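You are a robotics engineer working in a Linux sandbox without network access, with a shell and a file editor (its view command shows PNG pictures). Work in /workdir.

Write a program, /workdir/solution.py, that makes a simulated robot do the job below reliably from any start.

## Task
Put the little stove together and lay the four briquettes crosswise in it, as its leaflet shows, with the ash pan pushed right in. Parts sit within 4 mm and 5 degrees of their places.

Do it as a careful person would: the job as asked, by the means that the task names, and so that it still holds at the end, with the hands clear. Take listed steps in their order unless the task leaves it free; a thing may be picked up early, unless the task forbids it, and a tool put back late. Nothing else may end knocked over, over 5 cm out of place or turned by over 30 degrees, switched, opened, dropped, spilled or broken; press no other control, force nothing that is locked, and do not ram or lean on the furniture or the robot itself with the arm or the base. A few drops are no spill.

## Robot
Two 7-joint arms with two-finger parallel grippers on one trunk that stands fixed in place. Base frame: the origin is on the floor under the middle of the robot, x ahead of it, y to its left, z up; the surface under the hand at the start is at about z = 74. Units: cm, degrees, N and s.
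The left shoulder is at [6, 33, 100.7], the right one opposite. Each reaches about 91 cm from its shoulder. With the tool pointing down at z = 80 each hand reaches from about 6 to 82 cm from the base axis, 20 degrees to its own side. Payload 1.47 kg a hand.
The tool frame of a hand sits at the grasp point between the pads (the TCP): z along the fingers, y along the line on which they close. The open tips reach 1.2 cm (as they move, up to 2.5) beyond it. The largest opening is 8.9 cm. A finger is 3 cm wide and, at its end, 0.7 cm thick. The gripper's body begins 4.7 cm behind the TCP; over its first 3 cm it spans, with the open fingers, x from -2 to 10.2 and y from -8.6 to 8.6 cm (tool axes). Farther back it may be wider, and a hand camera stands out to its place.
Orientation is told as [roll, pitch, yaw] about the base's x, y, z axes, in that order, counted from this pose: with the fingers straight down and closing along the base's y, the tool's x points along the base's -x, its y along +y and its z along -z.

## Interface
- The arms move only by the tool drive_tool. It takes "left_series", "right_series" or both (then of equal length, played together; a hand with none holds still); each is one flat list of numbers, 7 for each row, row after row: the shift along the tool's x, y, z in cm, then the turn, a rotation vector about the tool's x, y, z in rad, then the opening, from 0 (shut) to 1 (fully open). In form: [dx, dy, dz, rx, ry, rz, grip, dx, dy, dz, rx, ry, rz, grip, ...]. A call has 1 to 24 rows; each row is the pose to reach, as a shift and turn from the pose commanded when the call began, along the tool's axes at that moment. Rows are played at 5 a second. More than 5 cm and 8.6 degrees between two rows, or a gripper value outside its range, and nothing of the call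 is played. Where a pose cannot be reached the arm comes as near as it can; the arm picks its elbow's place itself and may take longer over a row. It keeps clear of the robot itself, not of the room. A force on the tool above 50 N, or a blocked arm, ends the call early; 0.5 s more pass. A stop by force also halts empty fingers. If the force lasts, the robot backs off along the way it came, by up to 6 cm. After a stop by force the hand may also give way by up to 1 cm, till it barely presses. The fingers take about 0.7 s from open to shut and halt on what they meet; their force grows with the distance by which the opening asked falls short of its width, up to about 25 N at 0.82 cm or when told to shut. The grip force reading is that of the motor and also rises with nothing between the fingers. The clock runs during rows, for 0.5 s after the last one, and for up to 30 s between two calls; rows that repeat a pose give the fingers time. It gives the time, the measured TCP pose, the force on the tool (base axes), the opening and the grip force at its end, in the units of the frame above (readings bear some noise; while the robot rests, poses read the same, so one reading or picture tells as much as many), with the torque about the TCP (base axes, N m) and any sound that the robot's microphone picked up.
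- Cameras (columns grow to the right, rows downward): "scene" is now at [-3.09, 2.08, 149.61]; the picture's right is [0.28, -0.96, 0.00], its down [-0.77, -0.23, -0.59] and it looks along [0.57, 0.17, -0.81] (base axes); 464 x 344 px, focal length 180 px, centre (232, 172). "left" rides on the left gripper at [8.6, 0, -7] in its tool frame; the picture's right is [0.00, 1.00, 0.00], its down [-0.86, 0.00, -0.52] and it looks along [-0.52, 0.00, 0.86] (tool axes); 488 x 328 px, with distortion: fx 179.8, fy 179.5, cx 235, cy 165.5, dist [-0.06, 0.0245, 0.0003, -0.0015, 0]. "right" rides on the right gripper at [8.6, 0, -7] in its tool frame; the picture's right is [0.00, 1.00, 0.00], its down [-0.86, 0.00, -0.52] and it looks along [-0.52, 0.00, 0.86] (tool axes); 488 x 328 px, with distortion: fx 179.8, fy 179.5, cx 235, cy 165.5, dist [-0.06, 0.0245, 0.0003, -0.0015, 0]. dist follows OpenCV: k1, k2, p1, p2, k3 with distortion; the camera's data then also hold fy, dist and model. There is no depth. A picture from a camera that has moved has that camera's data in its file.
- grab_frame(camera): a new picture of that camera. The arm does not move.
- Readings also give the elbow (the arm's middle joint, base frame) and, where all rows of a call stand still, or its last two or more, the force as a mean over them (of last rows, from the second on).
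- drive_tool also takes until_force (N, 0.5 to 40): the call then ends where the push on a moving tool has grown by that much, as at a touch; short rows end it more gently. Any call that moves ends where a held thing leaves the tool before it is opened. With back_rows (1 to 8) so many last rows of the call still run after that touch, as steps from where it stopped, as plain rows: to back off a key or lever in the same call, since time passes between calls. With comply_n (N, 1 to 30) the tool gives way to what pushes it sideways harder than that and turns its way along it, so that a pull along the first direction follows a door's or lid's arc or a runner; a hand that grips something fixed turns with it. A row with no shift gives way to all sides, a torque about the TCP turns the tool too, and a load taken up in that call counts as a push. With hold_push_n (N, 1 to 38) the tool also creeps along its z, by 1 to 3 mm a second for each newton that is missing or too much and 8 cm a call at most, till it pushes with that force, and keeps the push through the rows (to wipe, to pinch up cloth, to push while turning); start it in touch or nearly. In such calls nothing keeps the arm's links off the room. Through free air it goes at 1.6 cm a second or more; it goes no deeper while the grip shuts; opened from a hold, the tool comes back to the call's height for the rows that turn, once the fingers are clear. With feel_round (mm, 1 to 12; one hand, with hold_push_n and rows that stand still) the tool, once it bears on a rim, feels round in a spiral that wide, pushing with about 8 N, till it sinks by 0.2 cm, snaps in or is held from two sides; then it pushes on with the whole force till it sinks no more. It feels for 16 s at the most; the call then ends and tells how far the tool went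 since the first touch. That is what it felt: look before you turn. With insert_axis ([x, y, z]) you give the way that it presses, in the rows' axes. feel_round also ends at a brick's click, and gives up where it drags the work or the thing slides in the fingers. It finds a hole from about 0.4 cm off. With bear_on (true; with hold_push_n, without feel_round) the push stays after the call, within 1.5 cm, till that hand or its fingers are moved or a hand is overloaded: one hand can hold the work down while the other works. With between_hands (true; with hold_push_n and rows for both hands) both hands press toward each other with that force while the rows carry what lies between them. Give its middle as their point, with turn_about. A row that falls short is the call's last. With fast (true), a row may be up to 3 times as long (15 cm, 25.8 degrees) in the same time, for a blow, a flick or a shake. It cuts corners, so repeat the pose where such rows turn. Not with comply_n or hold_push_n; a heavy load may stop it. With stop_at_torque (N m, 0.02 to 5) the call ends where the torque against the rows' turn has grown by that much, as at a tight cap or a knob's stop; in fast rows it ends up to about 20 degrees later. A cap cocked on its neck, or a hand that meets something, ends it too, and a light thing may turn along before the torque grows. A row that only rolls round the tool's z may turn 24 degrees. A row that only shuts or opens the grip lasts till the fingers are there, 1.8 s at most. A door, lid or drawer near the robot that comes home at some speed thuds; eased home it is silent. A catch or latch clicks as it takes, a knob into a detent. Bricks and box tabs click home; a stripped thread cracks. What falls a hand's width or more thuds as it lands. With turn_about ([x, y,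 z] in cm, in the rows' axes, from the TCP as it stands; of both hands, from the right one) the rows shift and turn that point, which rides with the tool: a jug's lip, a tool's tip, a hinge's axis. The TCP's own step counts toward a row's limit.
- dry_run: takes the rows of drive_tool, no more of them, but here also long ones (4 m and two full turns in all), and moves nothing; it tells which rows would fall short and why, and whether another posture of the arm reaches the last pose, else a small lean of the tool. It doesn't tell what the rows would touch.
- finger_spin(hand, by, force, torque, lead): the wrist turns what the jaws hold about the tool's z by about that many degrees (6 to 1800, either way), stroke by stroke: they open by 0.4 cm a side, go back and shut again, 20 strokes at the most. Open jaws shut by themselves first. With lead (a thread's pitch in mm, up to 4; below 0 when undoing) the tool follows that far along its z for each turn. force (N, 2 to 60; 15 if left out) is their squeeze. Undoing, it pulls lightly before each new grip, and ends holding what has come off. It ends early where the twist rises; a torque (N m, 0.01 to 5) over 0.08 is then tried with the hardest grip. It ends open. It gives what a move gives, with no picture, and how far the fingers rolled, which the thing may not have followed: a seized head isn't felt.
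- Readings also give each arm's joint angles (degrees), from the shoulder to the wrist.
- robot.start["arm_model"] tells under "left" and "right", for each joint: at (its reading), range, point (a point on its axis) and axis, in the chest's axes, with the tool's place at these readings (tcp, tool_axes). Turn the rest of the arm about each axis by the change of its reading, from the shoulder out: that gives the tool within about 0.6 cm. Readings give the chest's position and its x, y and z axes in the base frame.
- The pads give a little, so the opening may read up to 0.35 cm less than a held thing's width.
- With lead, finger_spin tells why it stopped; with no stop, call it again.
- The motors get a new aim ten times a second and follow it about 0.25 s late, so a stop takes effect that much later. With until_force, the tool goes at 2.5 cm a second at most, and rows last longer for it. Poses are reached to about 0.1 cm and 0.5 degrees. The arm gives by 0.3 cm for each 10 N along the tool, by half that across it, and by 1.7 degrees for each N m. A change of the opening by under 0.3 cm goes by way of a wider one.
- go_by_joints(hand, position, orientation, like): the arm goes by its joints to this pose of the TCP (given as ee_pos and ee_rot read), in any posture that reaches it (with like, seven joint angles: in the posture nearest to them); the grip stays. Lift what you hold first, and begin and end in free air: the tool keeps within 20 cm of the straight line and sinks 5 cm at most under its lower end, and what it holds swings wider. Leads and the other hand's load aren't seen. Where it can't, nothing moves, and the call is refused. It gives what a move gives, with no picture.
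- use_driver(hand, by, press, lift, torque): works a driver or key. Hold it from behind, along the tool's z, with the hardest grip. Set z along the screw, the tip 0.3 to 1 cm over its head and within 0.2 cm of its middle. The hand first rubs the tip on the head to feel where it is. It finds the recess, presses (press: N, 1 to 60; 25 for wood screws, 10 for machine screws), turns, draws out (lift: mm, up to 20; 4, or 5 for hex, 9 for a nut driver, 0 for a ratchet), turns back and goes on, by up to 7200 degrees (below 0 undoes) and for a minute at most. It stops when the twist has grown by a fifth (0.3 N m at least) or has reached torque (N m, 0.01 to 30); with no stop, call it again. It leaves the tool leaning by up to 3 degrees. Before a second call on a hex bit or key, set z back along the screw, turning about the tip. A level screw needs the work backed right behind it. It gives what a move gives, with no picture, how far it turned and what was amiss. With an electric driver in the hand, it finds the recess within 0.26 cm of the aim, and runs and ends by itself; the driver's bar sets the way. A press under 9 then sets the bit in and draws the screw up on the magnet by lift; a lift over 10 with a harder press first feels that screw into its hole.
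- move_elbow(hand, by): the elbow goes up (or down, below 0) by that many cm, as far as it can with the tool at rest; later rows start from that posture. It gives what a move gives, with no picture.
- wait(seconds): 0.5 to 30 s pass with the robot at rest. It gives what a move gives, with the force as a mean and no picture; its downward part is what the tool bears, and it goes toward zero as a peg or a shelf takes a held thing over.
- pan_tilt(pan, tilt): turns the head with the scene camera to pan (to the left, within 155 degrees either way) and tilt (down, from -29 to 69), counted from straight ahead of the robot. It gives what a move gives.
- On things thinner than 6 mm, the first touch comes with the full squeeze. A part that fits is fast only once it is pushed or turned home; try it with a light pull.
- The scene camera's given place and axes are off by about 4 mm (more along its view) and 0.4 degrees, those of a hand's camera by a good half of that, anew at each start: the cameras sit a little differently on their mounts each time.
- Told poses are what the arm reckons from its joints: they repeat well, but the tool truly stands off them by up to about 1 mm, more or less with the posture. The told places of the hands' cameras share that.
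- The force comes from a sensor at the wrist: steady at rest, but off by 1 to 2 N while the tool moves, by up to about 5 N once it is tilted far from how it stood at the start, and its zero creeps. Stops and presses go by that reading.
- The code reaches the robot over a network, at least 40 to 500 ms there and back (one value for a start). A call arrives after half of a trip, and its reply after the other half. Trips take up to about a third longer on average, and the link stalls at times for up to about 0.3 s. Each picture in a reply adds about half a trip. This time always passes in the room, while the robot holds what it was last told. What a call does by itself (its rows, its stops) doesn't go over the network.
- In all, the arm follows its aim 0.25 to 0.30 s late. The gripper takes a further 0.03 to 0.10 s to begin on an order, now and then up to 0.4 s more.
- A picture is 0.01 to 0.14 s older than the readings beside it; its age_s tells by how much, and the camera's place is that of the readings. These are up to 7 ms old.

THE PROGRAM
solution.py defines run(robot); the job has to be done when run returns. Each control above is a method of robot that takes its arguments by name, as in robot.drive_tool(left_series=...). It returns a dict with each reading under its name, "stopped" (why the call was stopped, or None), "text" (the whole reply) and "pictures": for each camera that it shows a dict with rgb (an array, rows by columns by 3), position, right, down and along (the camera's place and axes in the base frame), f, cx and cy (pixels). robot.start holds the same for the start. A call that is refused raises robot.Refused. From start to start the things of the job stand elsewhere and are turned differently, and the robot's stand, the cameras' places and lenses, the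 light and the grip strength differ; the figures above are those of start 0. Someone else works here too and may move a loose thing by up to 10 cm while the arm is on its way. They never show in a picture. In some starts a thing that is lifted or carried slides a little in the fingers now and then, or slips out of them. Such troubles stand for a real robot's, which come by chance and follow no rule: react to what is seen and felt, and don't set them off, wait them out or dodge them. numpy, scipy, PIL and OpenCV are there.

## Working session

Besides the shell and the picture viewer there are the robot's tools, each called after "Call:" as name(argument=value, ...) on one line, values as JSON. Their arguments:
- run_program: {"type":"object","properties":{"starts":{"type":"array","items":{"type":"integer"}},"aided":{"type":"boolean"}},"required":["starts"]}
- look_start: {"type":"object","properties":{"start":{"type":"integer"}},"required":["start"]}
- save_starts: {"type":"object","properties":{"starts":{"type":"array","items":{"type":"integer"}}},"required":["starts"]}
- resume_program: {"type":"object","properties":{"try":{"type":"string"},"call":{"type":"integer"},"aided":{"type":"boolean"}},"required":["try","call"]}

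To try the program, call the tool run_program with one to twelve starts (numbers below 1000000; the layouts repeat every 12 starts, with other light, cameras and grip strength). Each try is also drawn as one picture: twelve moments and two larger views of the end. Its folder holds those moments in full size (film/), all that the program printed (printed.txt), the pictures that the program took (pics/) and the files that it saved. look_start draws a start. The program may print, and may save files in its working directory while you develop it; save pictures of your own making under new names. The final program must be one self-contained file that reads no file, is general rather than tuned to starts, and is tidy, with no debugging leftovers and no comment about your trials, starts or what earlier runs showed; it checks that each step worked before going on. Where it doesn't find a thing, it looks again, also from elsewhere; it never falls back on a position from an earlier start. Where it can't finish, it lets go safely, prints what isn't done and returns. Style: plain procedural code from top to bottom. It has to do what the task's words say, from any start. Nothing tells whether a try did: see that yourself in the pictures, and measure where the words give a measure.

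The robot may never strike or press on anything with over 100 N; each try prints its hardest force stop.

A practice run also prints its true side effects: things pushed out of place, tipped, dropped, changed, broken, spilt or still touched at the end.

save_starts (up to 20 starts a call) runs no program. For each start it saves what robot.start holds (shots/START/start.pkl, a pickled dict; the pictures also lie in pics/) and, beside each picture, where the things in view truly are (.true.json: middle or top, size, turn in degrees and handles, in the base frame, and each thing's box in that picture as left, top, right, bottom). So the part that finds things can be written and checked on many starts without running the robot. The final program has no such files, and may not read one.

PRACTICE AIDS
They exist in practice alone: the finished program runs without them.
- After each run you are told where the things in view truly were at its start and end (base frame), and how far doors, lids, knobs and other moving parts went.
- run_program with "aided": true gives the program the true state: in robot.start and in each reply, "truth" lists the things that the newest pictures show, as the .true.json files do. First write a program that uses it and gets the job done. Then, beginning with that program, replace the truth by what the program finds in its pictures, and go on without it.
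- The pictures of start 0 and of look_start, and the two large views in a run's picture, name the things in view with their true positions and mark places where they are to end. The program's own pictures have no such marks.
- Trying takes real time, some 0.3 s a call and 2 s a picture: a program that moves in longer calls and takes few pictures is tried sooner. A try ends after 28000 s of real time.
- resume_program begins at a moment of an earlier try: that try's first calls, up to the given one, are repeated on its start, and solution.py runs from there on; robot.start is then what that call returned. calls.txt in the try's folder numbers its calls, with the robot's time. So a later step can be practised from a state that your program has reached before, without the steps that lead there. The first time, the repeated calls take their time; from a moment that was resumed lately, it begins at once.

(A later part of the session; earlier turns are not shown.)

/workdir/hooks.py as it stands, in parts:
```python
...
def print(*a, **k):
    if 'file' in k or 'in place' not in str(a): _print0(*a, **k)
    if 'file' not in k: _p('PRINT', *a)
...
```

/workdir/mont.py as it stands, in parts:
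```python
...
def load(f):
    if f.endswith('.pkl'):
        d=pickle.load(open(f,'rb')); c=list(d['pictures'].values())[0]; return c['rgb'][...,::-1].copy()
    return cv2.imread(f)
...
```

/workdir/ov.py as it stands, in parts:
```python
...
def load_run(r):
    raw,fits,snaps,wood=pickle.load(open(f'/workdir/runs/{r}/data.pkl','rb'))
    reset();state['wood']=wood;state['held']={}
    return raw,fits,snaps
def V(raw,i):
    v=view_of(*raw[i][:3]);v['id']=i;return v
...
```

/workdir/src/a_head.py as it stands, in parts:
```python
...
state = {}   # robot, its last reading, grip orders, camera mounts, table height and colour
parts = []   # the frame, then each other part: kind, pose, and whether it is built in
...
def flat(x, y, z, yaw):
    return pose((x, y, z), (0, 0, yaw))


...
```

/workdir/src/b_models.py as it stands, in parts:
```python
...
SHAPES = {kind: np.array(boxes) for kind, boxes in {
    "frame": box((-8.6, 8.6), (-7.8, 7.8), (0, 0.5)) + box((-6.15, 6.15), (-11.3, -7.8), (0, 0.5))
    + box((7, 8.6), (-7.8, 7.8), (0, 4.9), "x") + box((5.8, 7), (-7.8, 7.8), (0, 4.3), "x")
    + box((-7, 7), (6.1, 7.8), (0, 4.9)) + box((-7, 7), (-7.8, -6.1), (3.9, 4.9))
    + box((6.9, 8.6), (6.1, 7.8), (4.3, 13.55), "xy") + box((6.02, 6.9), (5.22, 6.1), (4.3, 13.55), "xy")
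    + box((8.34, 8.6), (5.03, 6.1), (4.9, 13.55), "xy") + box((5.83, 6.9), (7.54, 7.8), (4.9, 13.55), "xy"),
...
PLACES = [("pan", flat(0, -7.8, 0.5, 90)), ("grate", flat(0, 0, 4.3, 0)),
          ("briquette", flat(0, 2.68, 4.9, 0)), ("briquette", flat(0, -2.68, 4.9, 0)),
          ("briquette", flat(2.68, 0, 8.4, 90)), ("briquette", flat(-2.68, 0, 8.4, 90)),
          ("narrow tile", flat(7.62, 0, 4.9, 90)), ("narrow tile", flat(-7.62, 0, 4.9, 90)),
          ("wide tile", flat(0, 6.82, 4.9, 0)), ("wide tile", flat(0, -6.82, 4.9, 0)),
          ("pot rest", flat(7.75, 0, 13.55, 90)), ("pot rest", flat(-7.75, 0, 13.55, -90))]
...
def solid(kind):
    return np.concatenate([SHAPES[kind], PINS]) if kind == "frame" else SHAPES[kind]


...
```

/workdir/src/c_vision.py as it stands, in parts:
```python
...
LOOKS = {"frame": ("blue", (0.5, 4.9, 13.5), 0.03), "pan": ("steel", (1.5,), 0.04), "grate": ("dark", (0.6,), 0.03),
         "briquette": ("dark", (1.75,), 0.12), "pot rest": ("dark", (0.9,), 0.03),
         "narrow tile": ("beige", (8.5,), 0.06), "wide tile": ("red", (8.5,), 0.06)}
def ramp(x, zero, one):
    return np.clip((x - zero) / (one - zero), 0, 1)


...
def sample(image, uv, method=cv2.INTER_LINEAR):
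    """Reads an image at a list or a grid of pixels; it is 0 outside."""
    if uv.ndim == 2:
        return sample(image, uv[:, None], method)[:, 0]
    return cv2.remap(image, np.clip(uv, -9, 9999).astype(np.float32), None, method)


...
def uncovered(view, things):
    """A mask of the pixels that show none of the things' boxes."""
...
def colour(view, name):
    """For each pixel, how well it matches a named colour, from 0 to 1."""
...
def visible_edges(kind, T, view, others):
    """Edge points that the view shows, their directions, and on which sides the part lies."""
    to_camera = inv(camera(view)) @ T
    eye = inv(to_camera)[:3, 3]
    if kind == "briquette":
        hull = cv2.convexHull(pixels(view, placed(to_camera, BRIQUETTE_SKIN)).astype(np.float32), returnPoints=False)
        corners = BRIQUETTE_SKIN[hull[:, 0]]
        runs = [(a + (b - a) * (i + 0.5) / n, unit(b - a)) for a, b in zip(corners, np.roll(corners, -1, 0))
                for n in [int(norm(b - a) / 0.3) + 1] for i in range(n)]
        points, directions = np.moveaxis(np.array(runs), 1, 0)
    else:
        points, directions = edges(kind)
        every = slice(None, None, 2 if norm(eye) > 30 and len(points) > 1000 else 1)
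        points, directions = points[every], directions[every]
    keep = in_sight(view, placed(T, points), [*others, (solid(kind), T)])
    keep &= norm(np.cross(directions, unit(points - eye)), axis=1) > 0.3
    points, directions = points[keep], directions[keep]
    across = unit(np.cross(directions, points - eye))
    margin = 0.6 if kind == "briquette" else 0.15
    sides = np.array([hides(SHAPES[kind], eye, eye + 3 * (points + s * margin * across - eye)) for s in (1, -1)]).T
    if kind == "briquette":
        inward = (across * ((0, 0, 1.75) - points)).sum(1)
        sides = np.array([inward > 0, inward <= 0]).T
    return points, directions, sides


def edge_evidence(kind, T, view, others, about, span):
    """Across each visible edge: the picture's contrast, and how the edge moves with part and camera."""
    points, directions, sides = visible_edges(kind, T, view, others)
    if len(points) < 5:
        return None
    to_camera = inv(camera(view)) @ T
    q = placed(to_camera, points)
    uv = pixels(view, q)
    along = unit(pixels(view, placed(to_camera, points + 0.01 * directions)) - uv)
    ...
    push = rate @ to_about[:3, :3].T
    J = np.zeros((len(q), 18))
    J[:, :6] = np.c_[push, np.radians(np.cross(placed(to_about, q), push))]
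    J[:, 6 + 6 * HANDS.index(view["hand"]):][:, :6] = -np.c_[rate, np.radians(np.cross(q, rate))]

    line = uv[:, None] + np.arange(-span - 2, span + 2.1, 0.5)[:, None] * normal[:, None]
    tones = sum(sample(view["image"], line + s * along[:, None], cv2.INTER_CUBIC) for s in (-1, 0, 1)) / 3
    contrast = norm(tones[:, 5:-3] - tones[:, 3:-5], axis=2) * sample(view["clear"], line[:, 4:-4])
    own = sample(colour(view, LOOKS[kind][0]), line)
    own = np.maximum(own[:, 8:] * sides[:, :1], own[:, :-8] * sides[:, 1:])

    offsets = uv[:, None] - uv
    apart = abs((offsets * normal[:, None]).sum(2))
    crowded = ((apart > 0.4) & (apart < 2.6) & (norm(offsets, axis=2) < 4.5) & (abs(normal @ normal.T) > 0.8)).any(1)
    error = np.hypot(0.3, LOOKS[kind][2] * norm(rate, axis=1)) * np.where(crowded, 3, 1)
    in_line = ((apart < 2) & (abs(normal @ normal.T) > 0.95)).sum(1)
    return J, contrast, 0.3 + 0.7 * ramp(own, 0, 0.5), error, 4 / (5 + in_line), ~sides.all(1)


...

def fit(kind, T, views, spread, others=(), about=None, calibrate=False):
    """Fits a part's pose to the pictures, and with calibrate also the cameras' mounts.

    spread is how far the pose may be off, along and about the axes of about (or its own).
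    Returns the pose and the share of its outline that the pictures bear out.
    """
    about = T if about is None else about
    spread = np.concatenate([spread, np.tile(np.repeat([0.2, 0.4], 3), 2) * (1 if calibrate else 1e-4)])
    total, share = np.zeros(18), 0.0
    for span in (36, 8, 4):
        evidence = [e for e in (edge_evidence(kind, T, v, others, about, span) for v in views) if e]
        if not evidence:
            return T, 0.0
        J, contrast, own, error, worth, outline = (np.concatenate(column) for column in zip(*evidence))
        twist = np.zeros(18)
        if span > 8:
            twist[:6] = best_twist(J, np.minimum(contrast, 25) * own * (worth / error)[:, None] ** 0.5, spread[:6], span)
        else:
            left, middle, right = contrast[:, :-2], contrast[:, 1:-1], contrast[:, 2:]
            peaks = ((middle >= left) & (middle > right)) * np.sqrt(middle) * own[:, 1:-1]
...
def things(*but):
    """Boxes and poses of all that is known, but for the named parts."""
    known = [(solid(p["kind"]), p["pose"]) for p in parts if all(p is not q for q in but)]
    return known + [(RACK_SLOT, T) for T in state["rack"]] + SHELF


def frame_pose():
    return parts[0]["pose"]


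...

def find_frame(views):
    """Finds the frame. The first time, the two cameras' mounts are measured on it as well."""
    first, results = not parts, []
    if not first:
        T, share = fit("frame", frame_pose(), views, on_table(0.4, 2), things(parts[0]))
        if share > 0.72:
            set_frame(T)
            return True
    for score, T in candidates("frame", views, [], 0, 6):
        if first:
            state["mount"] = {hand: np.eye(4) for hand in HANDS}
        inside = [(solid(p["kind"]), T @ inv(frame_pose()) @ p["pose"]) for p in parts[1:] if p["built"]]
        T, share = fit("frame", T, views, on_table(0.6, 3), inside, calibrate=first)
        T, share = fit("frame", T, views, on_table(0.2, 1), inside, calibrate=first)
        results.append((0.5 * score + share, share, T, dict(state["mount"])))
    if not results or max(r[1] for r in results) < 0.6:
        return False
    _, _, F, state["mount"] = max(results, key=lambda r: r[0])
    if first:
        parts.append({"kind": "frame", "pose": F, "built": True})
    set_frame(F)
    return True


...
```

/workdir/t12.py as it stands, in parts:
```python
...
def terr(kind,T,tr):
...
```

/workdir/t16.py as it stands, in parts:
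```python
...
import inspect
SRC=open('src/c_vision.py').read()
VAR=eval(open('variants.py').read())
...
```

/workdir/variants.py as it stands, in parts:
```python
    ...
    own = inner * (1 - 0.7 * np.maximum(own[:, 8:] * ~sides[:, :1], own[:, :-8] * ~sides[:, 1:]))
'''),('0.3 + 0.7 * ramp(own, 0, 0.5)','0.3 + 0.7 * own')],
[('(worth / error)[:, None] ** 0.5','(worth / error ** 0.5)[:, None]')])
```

```bash
cd /workdir && python - <<'EOF'
s=open('src/c_vision.py').read()
s=s.replace('''    own = sample(colour(view, LOOKS[kind][0]), line)
    own = np.maximum(own[:, 8:] * sides[:, :1], own[:, :-8] * sides[:, 1:])
''','''    own = ramp(sample(colour(view, LOOKS[kind][0]), line), 0, 0.5)
    inside, outside = (np.maximum(own[:, 8:] * s[:, :1], own[:, :-8] * s[:, 1:]) for s in (sides, ~sides))
    own = inside * (1 - 0.7 * outside * (LOOKS[kind][0] != "dark"))
''').replace('0.3 + 0.7 * ramp(own, 0, 0.5)','0.3 + 0.7 * own')
open('src/c_vision.py','w').write(s)
EOF
cat > t17.py <<'EOF'
# in-hand priors: error of the lower corners against truth, relative to the frame's error where known
from t12 import *
PR={'none':None,'tight':[.1,.06,.08,.5,.4,.5],'mid':[.15,.06,.12,.5,.4,.5],'slide':[.25,.06,.2,.5,.5,.5],'slide1':[.25,.06,.2,.5,1,.5],'wide':[.5,.08,.4,.7,4,.7]}
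S=collections.defaultdict(list)
for r in sys.argv[1:]:
    raw,fits,snaps=load_run(r);caught=False
    for i,f in enumerate(fits):
        if f['who']=='measure_loose': first=None
        if f['who']!='measure_held' or f['spread'][4]<1: continue
        vid=f['ids'][-1];state['mount']=f['mount'];v=V(raw,vid);k=f['kind'];tool=f['about']
        if first is None: first=inv(f['T'])@tool;n=0
        n+=1
        if n>5: continue
        if k=='briquette':
            dark=[(np.array([[b[:,0].min(0),b[:,1].max(0)]]),T) for b,T in f['others'] if any(b.shape==SHAPES[q].shape and np.allclose(b,SHAPES[q]) for q in('grate','briquette','pot rest'))]
            v['clear']=v['clear']*uncovered(v,dark)
        fe=terr('frame',fits[i+2]['R'],raw[vid][3]) if i+2<len(fits) and fits[i+2]['kind']=='frame' and fits[i+2]['ids']==f['ids'] else None
        row=[]
        for name,sp in PR.items():
            T,sh=(tool@inv(first),1) if sp is None else fit(k,tool@inv(first),[v],np.array(sp),f['others'],tool)
            e=terr(k,T,raw[vid][3])
            if e is None: break
            row.append(np.r_[e,sh])
        else: S[k].append(row)
pickle.dump(dict(S),open('/tmp/t17_%s.pkl'%sys.argv[1],'wb'))
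EOF
export OMP_NUM_THREADS=1; python t17.py 013_start{0..5} & python t17.py 013_start{6..11}; wait; python - <<'EOF'
import pickle,numpy as np
np.set_printoptions(precision=2,suppress=True)
A=pickle.load(open('/tmp/t17_013_start0.pkl','rb'));B=pickle.load(open('/tmp/t17_013_start6.pkl','rb'))
for k in A:
    v=np.array(A[k]+B[k]);print(k,len(v))
    for j,n in enumerate('none tight mid slide slide1 wide'.split()):
        e=v[:,j];print('   %-7s'%n,'rms',np.sqrt((e[:,:5]**2).mean(0)),'max',abs(e[:,[0,2,4]]).max(0),'mz %.2f'%e[:,2].mean(),'sh min %.2f'%e[:,5].min())
EOF
```

```text
pan 60
   none    rms [0.09 0.08 0.08 0.32 0.25] max [0.19 0.18 0.45] mz -0.02 sh min 1.00
   tight   rms [0.07 0.09 0.07 0.32 0.25] max [0.17 0.21 0.54] mz 0.00 sh min 0.77
   mid     rms [0.07 0.09 0.07 0.32 0.24] max [0.17 0.22 0.5 ] mz 0.01 sh min 0.77
   slide   rms [0.07 0.09 0.07 0.32 0.25] max [0.17 0.21 0.48] mz 0.01 sh min 0.77
   slide1  rms [0.07 0.09 0.07 0.32 0.3 ] max [0.17 0.2  0.62] mz -0.00 sh min 0.77
   wide    rms [0.07 0.09 0.07 0.32 0.34] max [0.17 0.2  0.76] mz -0.00 sh min 0.77
grate 54
   none    rms [0.08 0.07 0.21 0.32 0.32] max [0.19 0.66 0.59] mz 0.08 sh min 1.00
   tight   rms [0.05 0.08 0.18 0.31 0.29] max [0.12 0.73 0.63] mz 0.04 sh min 0.45
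   mid     rms [0.05 0.07 0.06 0.31 0.28] max [0.12 0.16 0.62] mz -0.00 sh min 0.86
   slide   rms [0.05 0.07 0.06 0.31 0.29] max [0.12 0.15 0.63] mz -0.00 sh min 0.87
   slide1  rms [0.05 0.07 0.06 0.31 0.33] max [0.12 0.16 0.86] mz -0.00 sh min 0.87
   wide    rms [0.05 0.07 0.06 0.31 0.35] max [0.12 0.16 0.91] mz -0.00 sh min 0.87
briquette 138
   none    rms [0.09 0.06 0.09 0.42 0.56] max [0.3  0.47 1.27] mz 0.03 sh min 1.00
   tight   rms [0.09 0.06 0.09 0.41 0.56] max [0.28 0.46 1.28] mz 0.05 sh min 0.00
   mid     rms [0.09 0.06 0.1  0.41 0.56] max [0.26 0.45 1.29] mz 0.06 sh min 0.00
   slide   rms [0.1  0.06 0.11 0.4  0.56] max [0.23 0.4  1.29] mz 0.07 sh min 0.00
   slide1  rms [0.1  0.06 0.11 0.4  0.56] max [0.23 0.4  1.28] mz 0.07 sh min 0.00
   wide    rms [0.12 0.06 0.15 0.4  0.63] max [0.39 0.58 1.83] mz 0.11 sh min 0.00
narrow tile 86
   none    rms [0.11 0.07 0.1  0.3  0.29] max [0.25 0.27 0.94] mz -0.06 sh min 1.00
   tight   rms [0.1  0.07 0.1  0.29 0.27] max [0.22 0.24 0.91] mz -0.06 sh min 0.58
   mid     rms [0.1  0.07 0.1  0.29 0.27] max [0.25 0.21 0.91] mz -0.07 sh min 0.62
   slide   rms [0.1  0.07 0.1  0.3  0.27] max [0.26 0.22 0.91] mz -0.08 sh min 0.62
   slide1  rms [0.09 0.07 0.1  0.3  0.29] max [0.23 0.22 0.91] mz -0.07 sh min 0.62
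   wide    rms [0.1  0.07 0.1  0.34 0.33] max [0.44 0.23 1.33] mz -0.07 sh min 0.64
wide tile 67
   none    rms [0.08 0.08 0.11 0.34 0.56] max [0.19 0.44 0.96] mz -0.02 sh min 1.00
   tight   rms [0.06 0.08 0.11 0.36 0.55] max [0.15 0.43 0.97] mz -0.03 sh min 0.53
   mid     rms [0.07 0.08 0.11 0.36 0.54] max [0.15 0.4  0.98] mz -0.04 sh min 0.47
   slide   rms [0.06 0.08 0.1  0.36 0.53] max [0.15 0.2  0.93] mz -0.08 sh min 0.61
   slide1  rms [0.06 0.08 0.1  0.36 0.51] max [0.15 0.19 0.9 ] mz -0.08 sh min 0.61
   wide    rms [0.08 0.08 0.13 0.36 0.51] max [0.22 0.29 0.95] mz -0.11 sh min 0.69
pot rest 87
   none    rms [0.07 0.06 0.11 0.31 0.33] max [0.18 0.32 0.7 ] mz 0.06 sh min 1.00
   tight   rms [0.06 0.07 0.13 0.28 0.27] max [0.14 0.35 0.56] mz 0.09 sh min 0.75
   mid     rms [0.06 0.07 0.13 0.28 0.28] max [0.15 0.36 0.64] mz 0.10 sh min 0.75
   slide   rms [0.06 0.07 0.13 0.28 0.29] max [0.15 0.36 0.92] mz 0.10 sh min 0.75
   slide1  rms [0.06 0.07 0.13 0.28 0.34] max [0.15 0.36 1.19] mz 0.10 sh min 0.75
   wide    rms [0.06 0.07 0.13 0.28 0.62] max [0.17 0.36 2.67] mz 0.09 sh min 0.74
```

```bash
cd /workdir && cp -r src /tmp/src_013 && python - <<'EOF'
s=open('src/c_vision.py').read()
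def rep(a,b):
    global s
    assert a in s,a
    s=s.replace(a,b)
rep('''def fit(kind, T, views, spread, others=(), about=None, calibrate=False):
    """Fits a part's pose to the pictures, and with calibrate also the cameras' mounts.

    spread is how far the pose may be off, along and about the axes of about (or its own).
    Returns the pose and the share of its outline that the pictures bear out.
    """
    about = T if about is None else about
''','''def fit(kind, T, views, spread, others=(), about=None, riders=(), calibrate=False):
    """Fits a part's pose to the pictures, and with calibrate also the cameras' mounts.

    spread is how far the pose may be off, along and about the axes of about (or its own).
    others may hide the part; riders are kinds and poses on the part that move with it.
    Returns the pose and the share of its outline that the pictures bear out.
    """
    about, pieces = T if about is None else about, [(kind, np.eye(4)), *riders]
''')
rep('''        evidence = [e for e in (edge_evidence(kind, T, v, others, about, span) for v in views) if e]
''','''        hiding = [*others, *[(solid(name), T @ seat) for name, seat in pieces]]
        evidence = [e for name, seat in pieces if name != "briquette" or not riders for view in views
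                    if (e := edge_evidence(name, T @ seat, view, hiding, about, span))]
''')
rep('[*others, (solid(kind), T)])','others)')
rep('''def find_frame(views):''','''def fit_frame(F, views, spread, calibrate=False):
    """Fits the frame together with all that is built into it."""
    riders = [(p["kind"], inv(frame_pose()) @ p["pose"]) for p in parts[1:] if p["built"]]
    return fit("frame", F, views, spread, things(*[p for p in parts if p["built"]]), None, riders, calibrate)


def find_frame(views):''')
open('src/c_vision.py','w').write(s)
EOF
sed -n '/^def find_frame/,/^def map_clutter/p' src/c_vision.py | head -5; cat t14.py t7.py
```

```text
def find_frame(views):
    """Finds the frame. The first time, the two cameras' mounts are measured on it as well."""
    first, results = not parts, []
    if not first:
        T, share = fit("frame", frame_pose(), views, on_table(0.4, 2), things(parts[0]))
from t12 import *
for r in sys.argv[1:]:
    raw,fits,snaps=load_run(r)
    name,n,st,pp=[s for s in snaps if s[0]=='build_in'][-1];state.update(st);parts[:]=pp
    vs=[V(raw,j) for j in range(len(raw)-12,len(raw)-6)]
    F0=frame_pose();t=time.time()
    c=candidates('frame',vs,SHELF,0,6);print(r,[(round(float(s),2),*np.round((inv(F0)@T)[:2,3],1).tolist(),round(yaw_of(inv(F0)@T))) for s,T in c])
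    set_frame(flat(5,5,0,0)@F0)
    print('  ',find_frame(vs),np.round(gap(F0,frame_pose()),2),round(time.time()-t))
from dev import *
import sys
np.set_printoptions(precision=2,suppress=True,linewidth=200)
for s in map(int,sys.argv[1:]):
    V=survey_views(s);TR=truth(s);t=time.time()
    ok=find_frame(V);t1=time.time()-t;m=find_loose_parts(V);map_clutter(V)
    o=''
    for p in parts:
        e=min((sym_err(p['kind'],p['pose'],B) for a,B in TR if a==p['kind']),key=lambda e:norm(e[:2])+abs(e[3])/10)
        o+=' %s %.2f/%.1f'%(p['kind'][:2],norm(e[:2]),e[3])
    print(s,ok,m,o,round(t1),round(time.time()-t))
    pickle.dump((dict(state),list(parts)),open(f'pics/world{s}.pkl','wb'))
```

```bash
cd /workdir && python - <<'EOF'
s=open('src/c_vision.py').read()
def rep(a,b):
    global s
    assert a in s,a
    s=s.replace(a,b)
rep('''        evidence = [e for name, seat in pieces if name != "briquette" or not riders for view in views
                    if (e := edge_evidence(name, T @ seat, view, hiding, about, span))]
''','''        evidence = [e for name, seat in pieces for view in views
                    if (e := edge_evidence(name, T @ seat, view, hiding, about, span, 0.12 * (name != kind)))]
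''')
rep('def edge_evidence(kind, T, view, others, about, span):','def edge_evidence(kind, T, view, others, about, span, play):')
rep('np.hypot(0.3, LOOKS[kind][2] * norm(rate, axis=1))','np.hypot(0.3, max(LOOKS[kind][2], play) * norm(rate, axis=1))')
open('src/c_vision.py','w').write(s)
EOF
cat > t18.py <<'EOF'
from t12 import *
S=collections.defaultdict(list)
for r in sys.argv[1:]:
    raw,fits,snaps=load_run(r)
    for i,f in enumerate(fits):
        if f['who']!='measure_frame': continue
        riders=[];rest=[]
        for b,T in f['others']:
            k=[q for q in('narrow tile','wide tile','pot rest') if b.shape==SHAPES[q].shape and np.allclose(b,SHAPES[q])]
            L=inv(f['T'])@T
            seat=[S_ for q,S_ in PLACES if k and q==k[0] and norm(S_[:3,3]-L[:3,3])<0.4]
            if seat: riders.append((k[0],seat[0]))
            else: rest.append((b,T))
        if not riders or (len(riders)<4 and i%2): continue
        state['mount']=f['mount'];v=V(raw,f['ids'][-1]);row=[]
        for o,rd in((f['others'],()),(rest,riders)):
            T,sh=fit('frame',f['T'],[v],f['spread'],o,None,rd);row.append(np.r_[terr('frame',T,raw[f['ids'][-1]][3]),sh])
        T,sh=fit('frame',f['T']@flat(1.5,-1,0,0),[v],f['spread'],rest,None,riders);row.append(np.r_[terr('frame',T,raw[f['ids'][-1]][3]),sh])
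        T,sh=fit('frame',f['T']@flat(3,4,0,0),[v],f['spread'],rest,None,riders);row.append(np.r_[terr('frame',T,raw[f['ids'][-1]][3]),sh])
        S[len(riders)].append(row)
for k in sorted(S):
    v=np.array(S[k]);print(k,len(v),*['| %s max %.2f sh %.2f %.2f'%(np.sqrt((v[:,j,:5]**2).mean(0)),abs(v[:,j,:2]).max(),v[:,j,5].mean(),v[:,j,5].min()) for j in(0,1)],'| shifted max sh',[round(max([x[5] for x in v[:,j] if norm(x[:2])>0.4],default=0),2) for j in(2,3)])
EOF
export OMP_NUM_THREADS=1; python t18.py 013_start{0..5} > o1.txt & python t18.py 013_start{6..11} > o2.txt; wait; cat o1.txt o2.txt
```

```text
1 14 | [0.08 0.08 0.09 0.3  0.19] max 0.16 sh 0.77 0.50 | [0.08 0.08 0.09 0.29 0.19] max 0.16 sh 0.82 0.61 | shifted max sh [np.float64(0.46), np.float64(0.23)]
2 11 | [0.09 0.07 0.08 0.22 0.16] max 0.17 sh 0.71 0.60 | [0.09 0.07 0.07 0.22 0.16] max 0.16 sh 0.81 0.73 | shifted max sh [np.float64(0.38), np.float64(0.13)]
3 11 | [0.1  0.08 0.1  0.21 0.2 ] max 0.18 sh 0.73 0.58 | [0.09 0.08 0.09 0.21 0.19] max 0.17 sh 0.85 0.77 | shifted max sh [np.float64(0.41), np.float64(0.12)]
4 21 | [0.07 0.05 0.09 0.26 0.15] max 0.14 sh 0.76 0.56 | [0.07 0.05 0.08 0.26 0.15] max 0.15 sh 0.84 0.76 | shifted max sh [np.float64(0.71), np.float64(0.16)]
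5 23 | [0.06 0.04 0.1  0.22 0.14] max 0.12 sh 0.68 0.35 | [0.06 0.04 0.12 0.21 0.15] max 0.11 sh 0.82 0.70 | shifted max sh [np.float64(0.64), np.float64(0.12)]
6 5 | [0.05 0.04 0.12 0.24 0.18] max 0.09 sh 0.65 0.43 | [0.05 0.04 0.15 0.25 0.19] max 0.08 sh 0.84 0.77 | shifted max sh [np.float64(0.56), np.float64(0.2)]
1 13 | [0.08 0.08 0.13 0.31 0.13] max 0.17 sh 0.73 0.57 | [0.08 0.07 0.13 0.31 0.13] max 0.17 sh 0.78 0.67 | shifted max sh [np.float64(0.46), np.float64(0.14)]
2 12 | [0.09 0.07 0.12 0.34 0.15] max 0.16 sh 0.75 0.61 | [0.09 0.08 0.11 0.33 0.15] max 0.16 sh 0.82 0.76 | shifted max sh [np.float64(0.38), np.float64(0.19)]
3 11 | [0.07 0.08 0.1  0.32 0.15] max 0.12 sh 0.74 0.52 | [0.07 0.08 0.09 0.33 0.16] max 0.11 sh 0.85 0.77 | shifted max sh [np.float64(0.54), np.float64(0.1)]
4 17 | [0.06 0.05 0.13 0.32 0.12] max 0.12 sh 0.76 0.46 | [0.05 0.05 0.13 0.33 0.13] max 0.10 sh 0.84 0.74 | shifted max sh [np.float64(0.62), np.float64(0.14)]
5 18 | [0.08 0.04 0.15 0.35 0.18] max 0.13 sh 0.78 0.34 | [0.07 0.03 0.17 0.33 0.18] max 0.13 sh 0.86 0.72 | shifted max sh [np.float64(0.63), np.float64(0.25)]
6 4 | [0.08 0.18 0.16 0.4  0.22] max 0.36 sh 0.64 0.45 | [0.07 0.04 0.2  0.31 0.2 ] max 0.10 sh 0.86 0.79 | shifted max sh [np.float64(0.56), np.float64(0.25)]
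```

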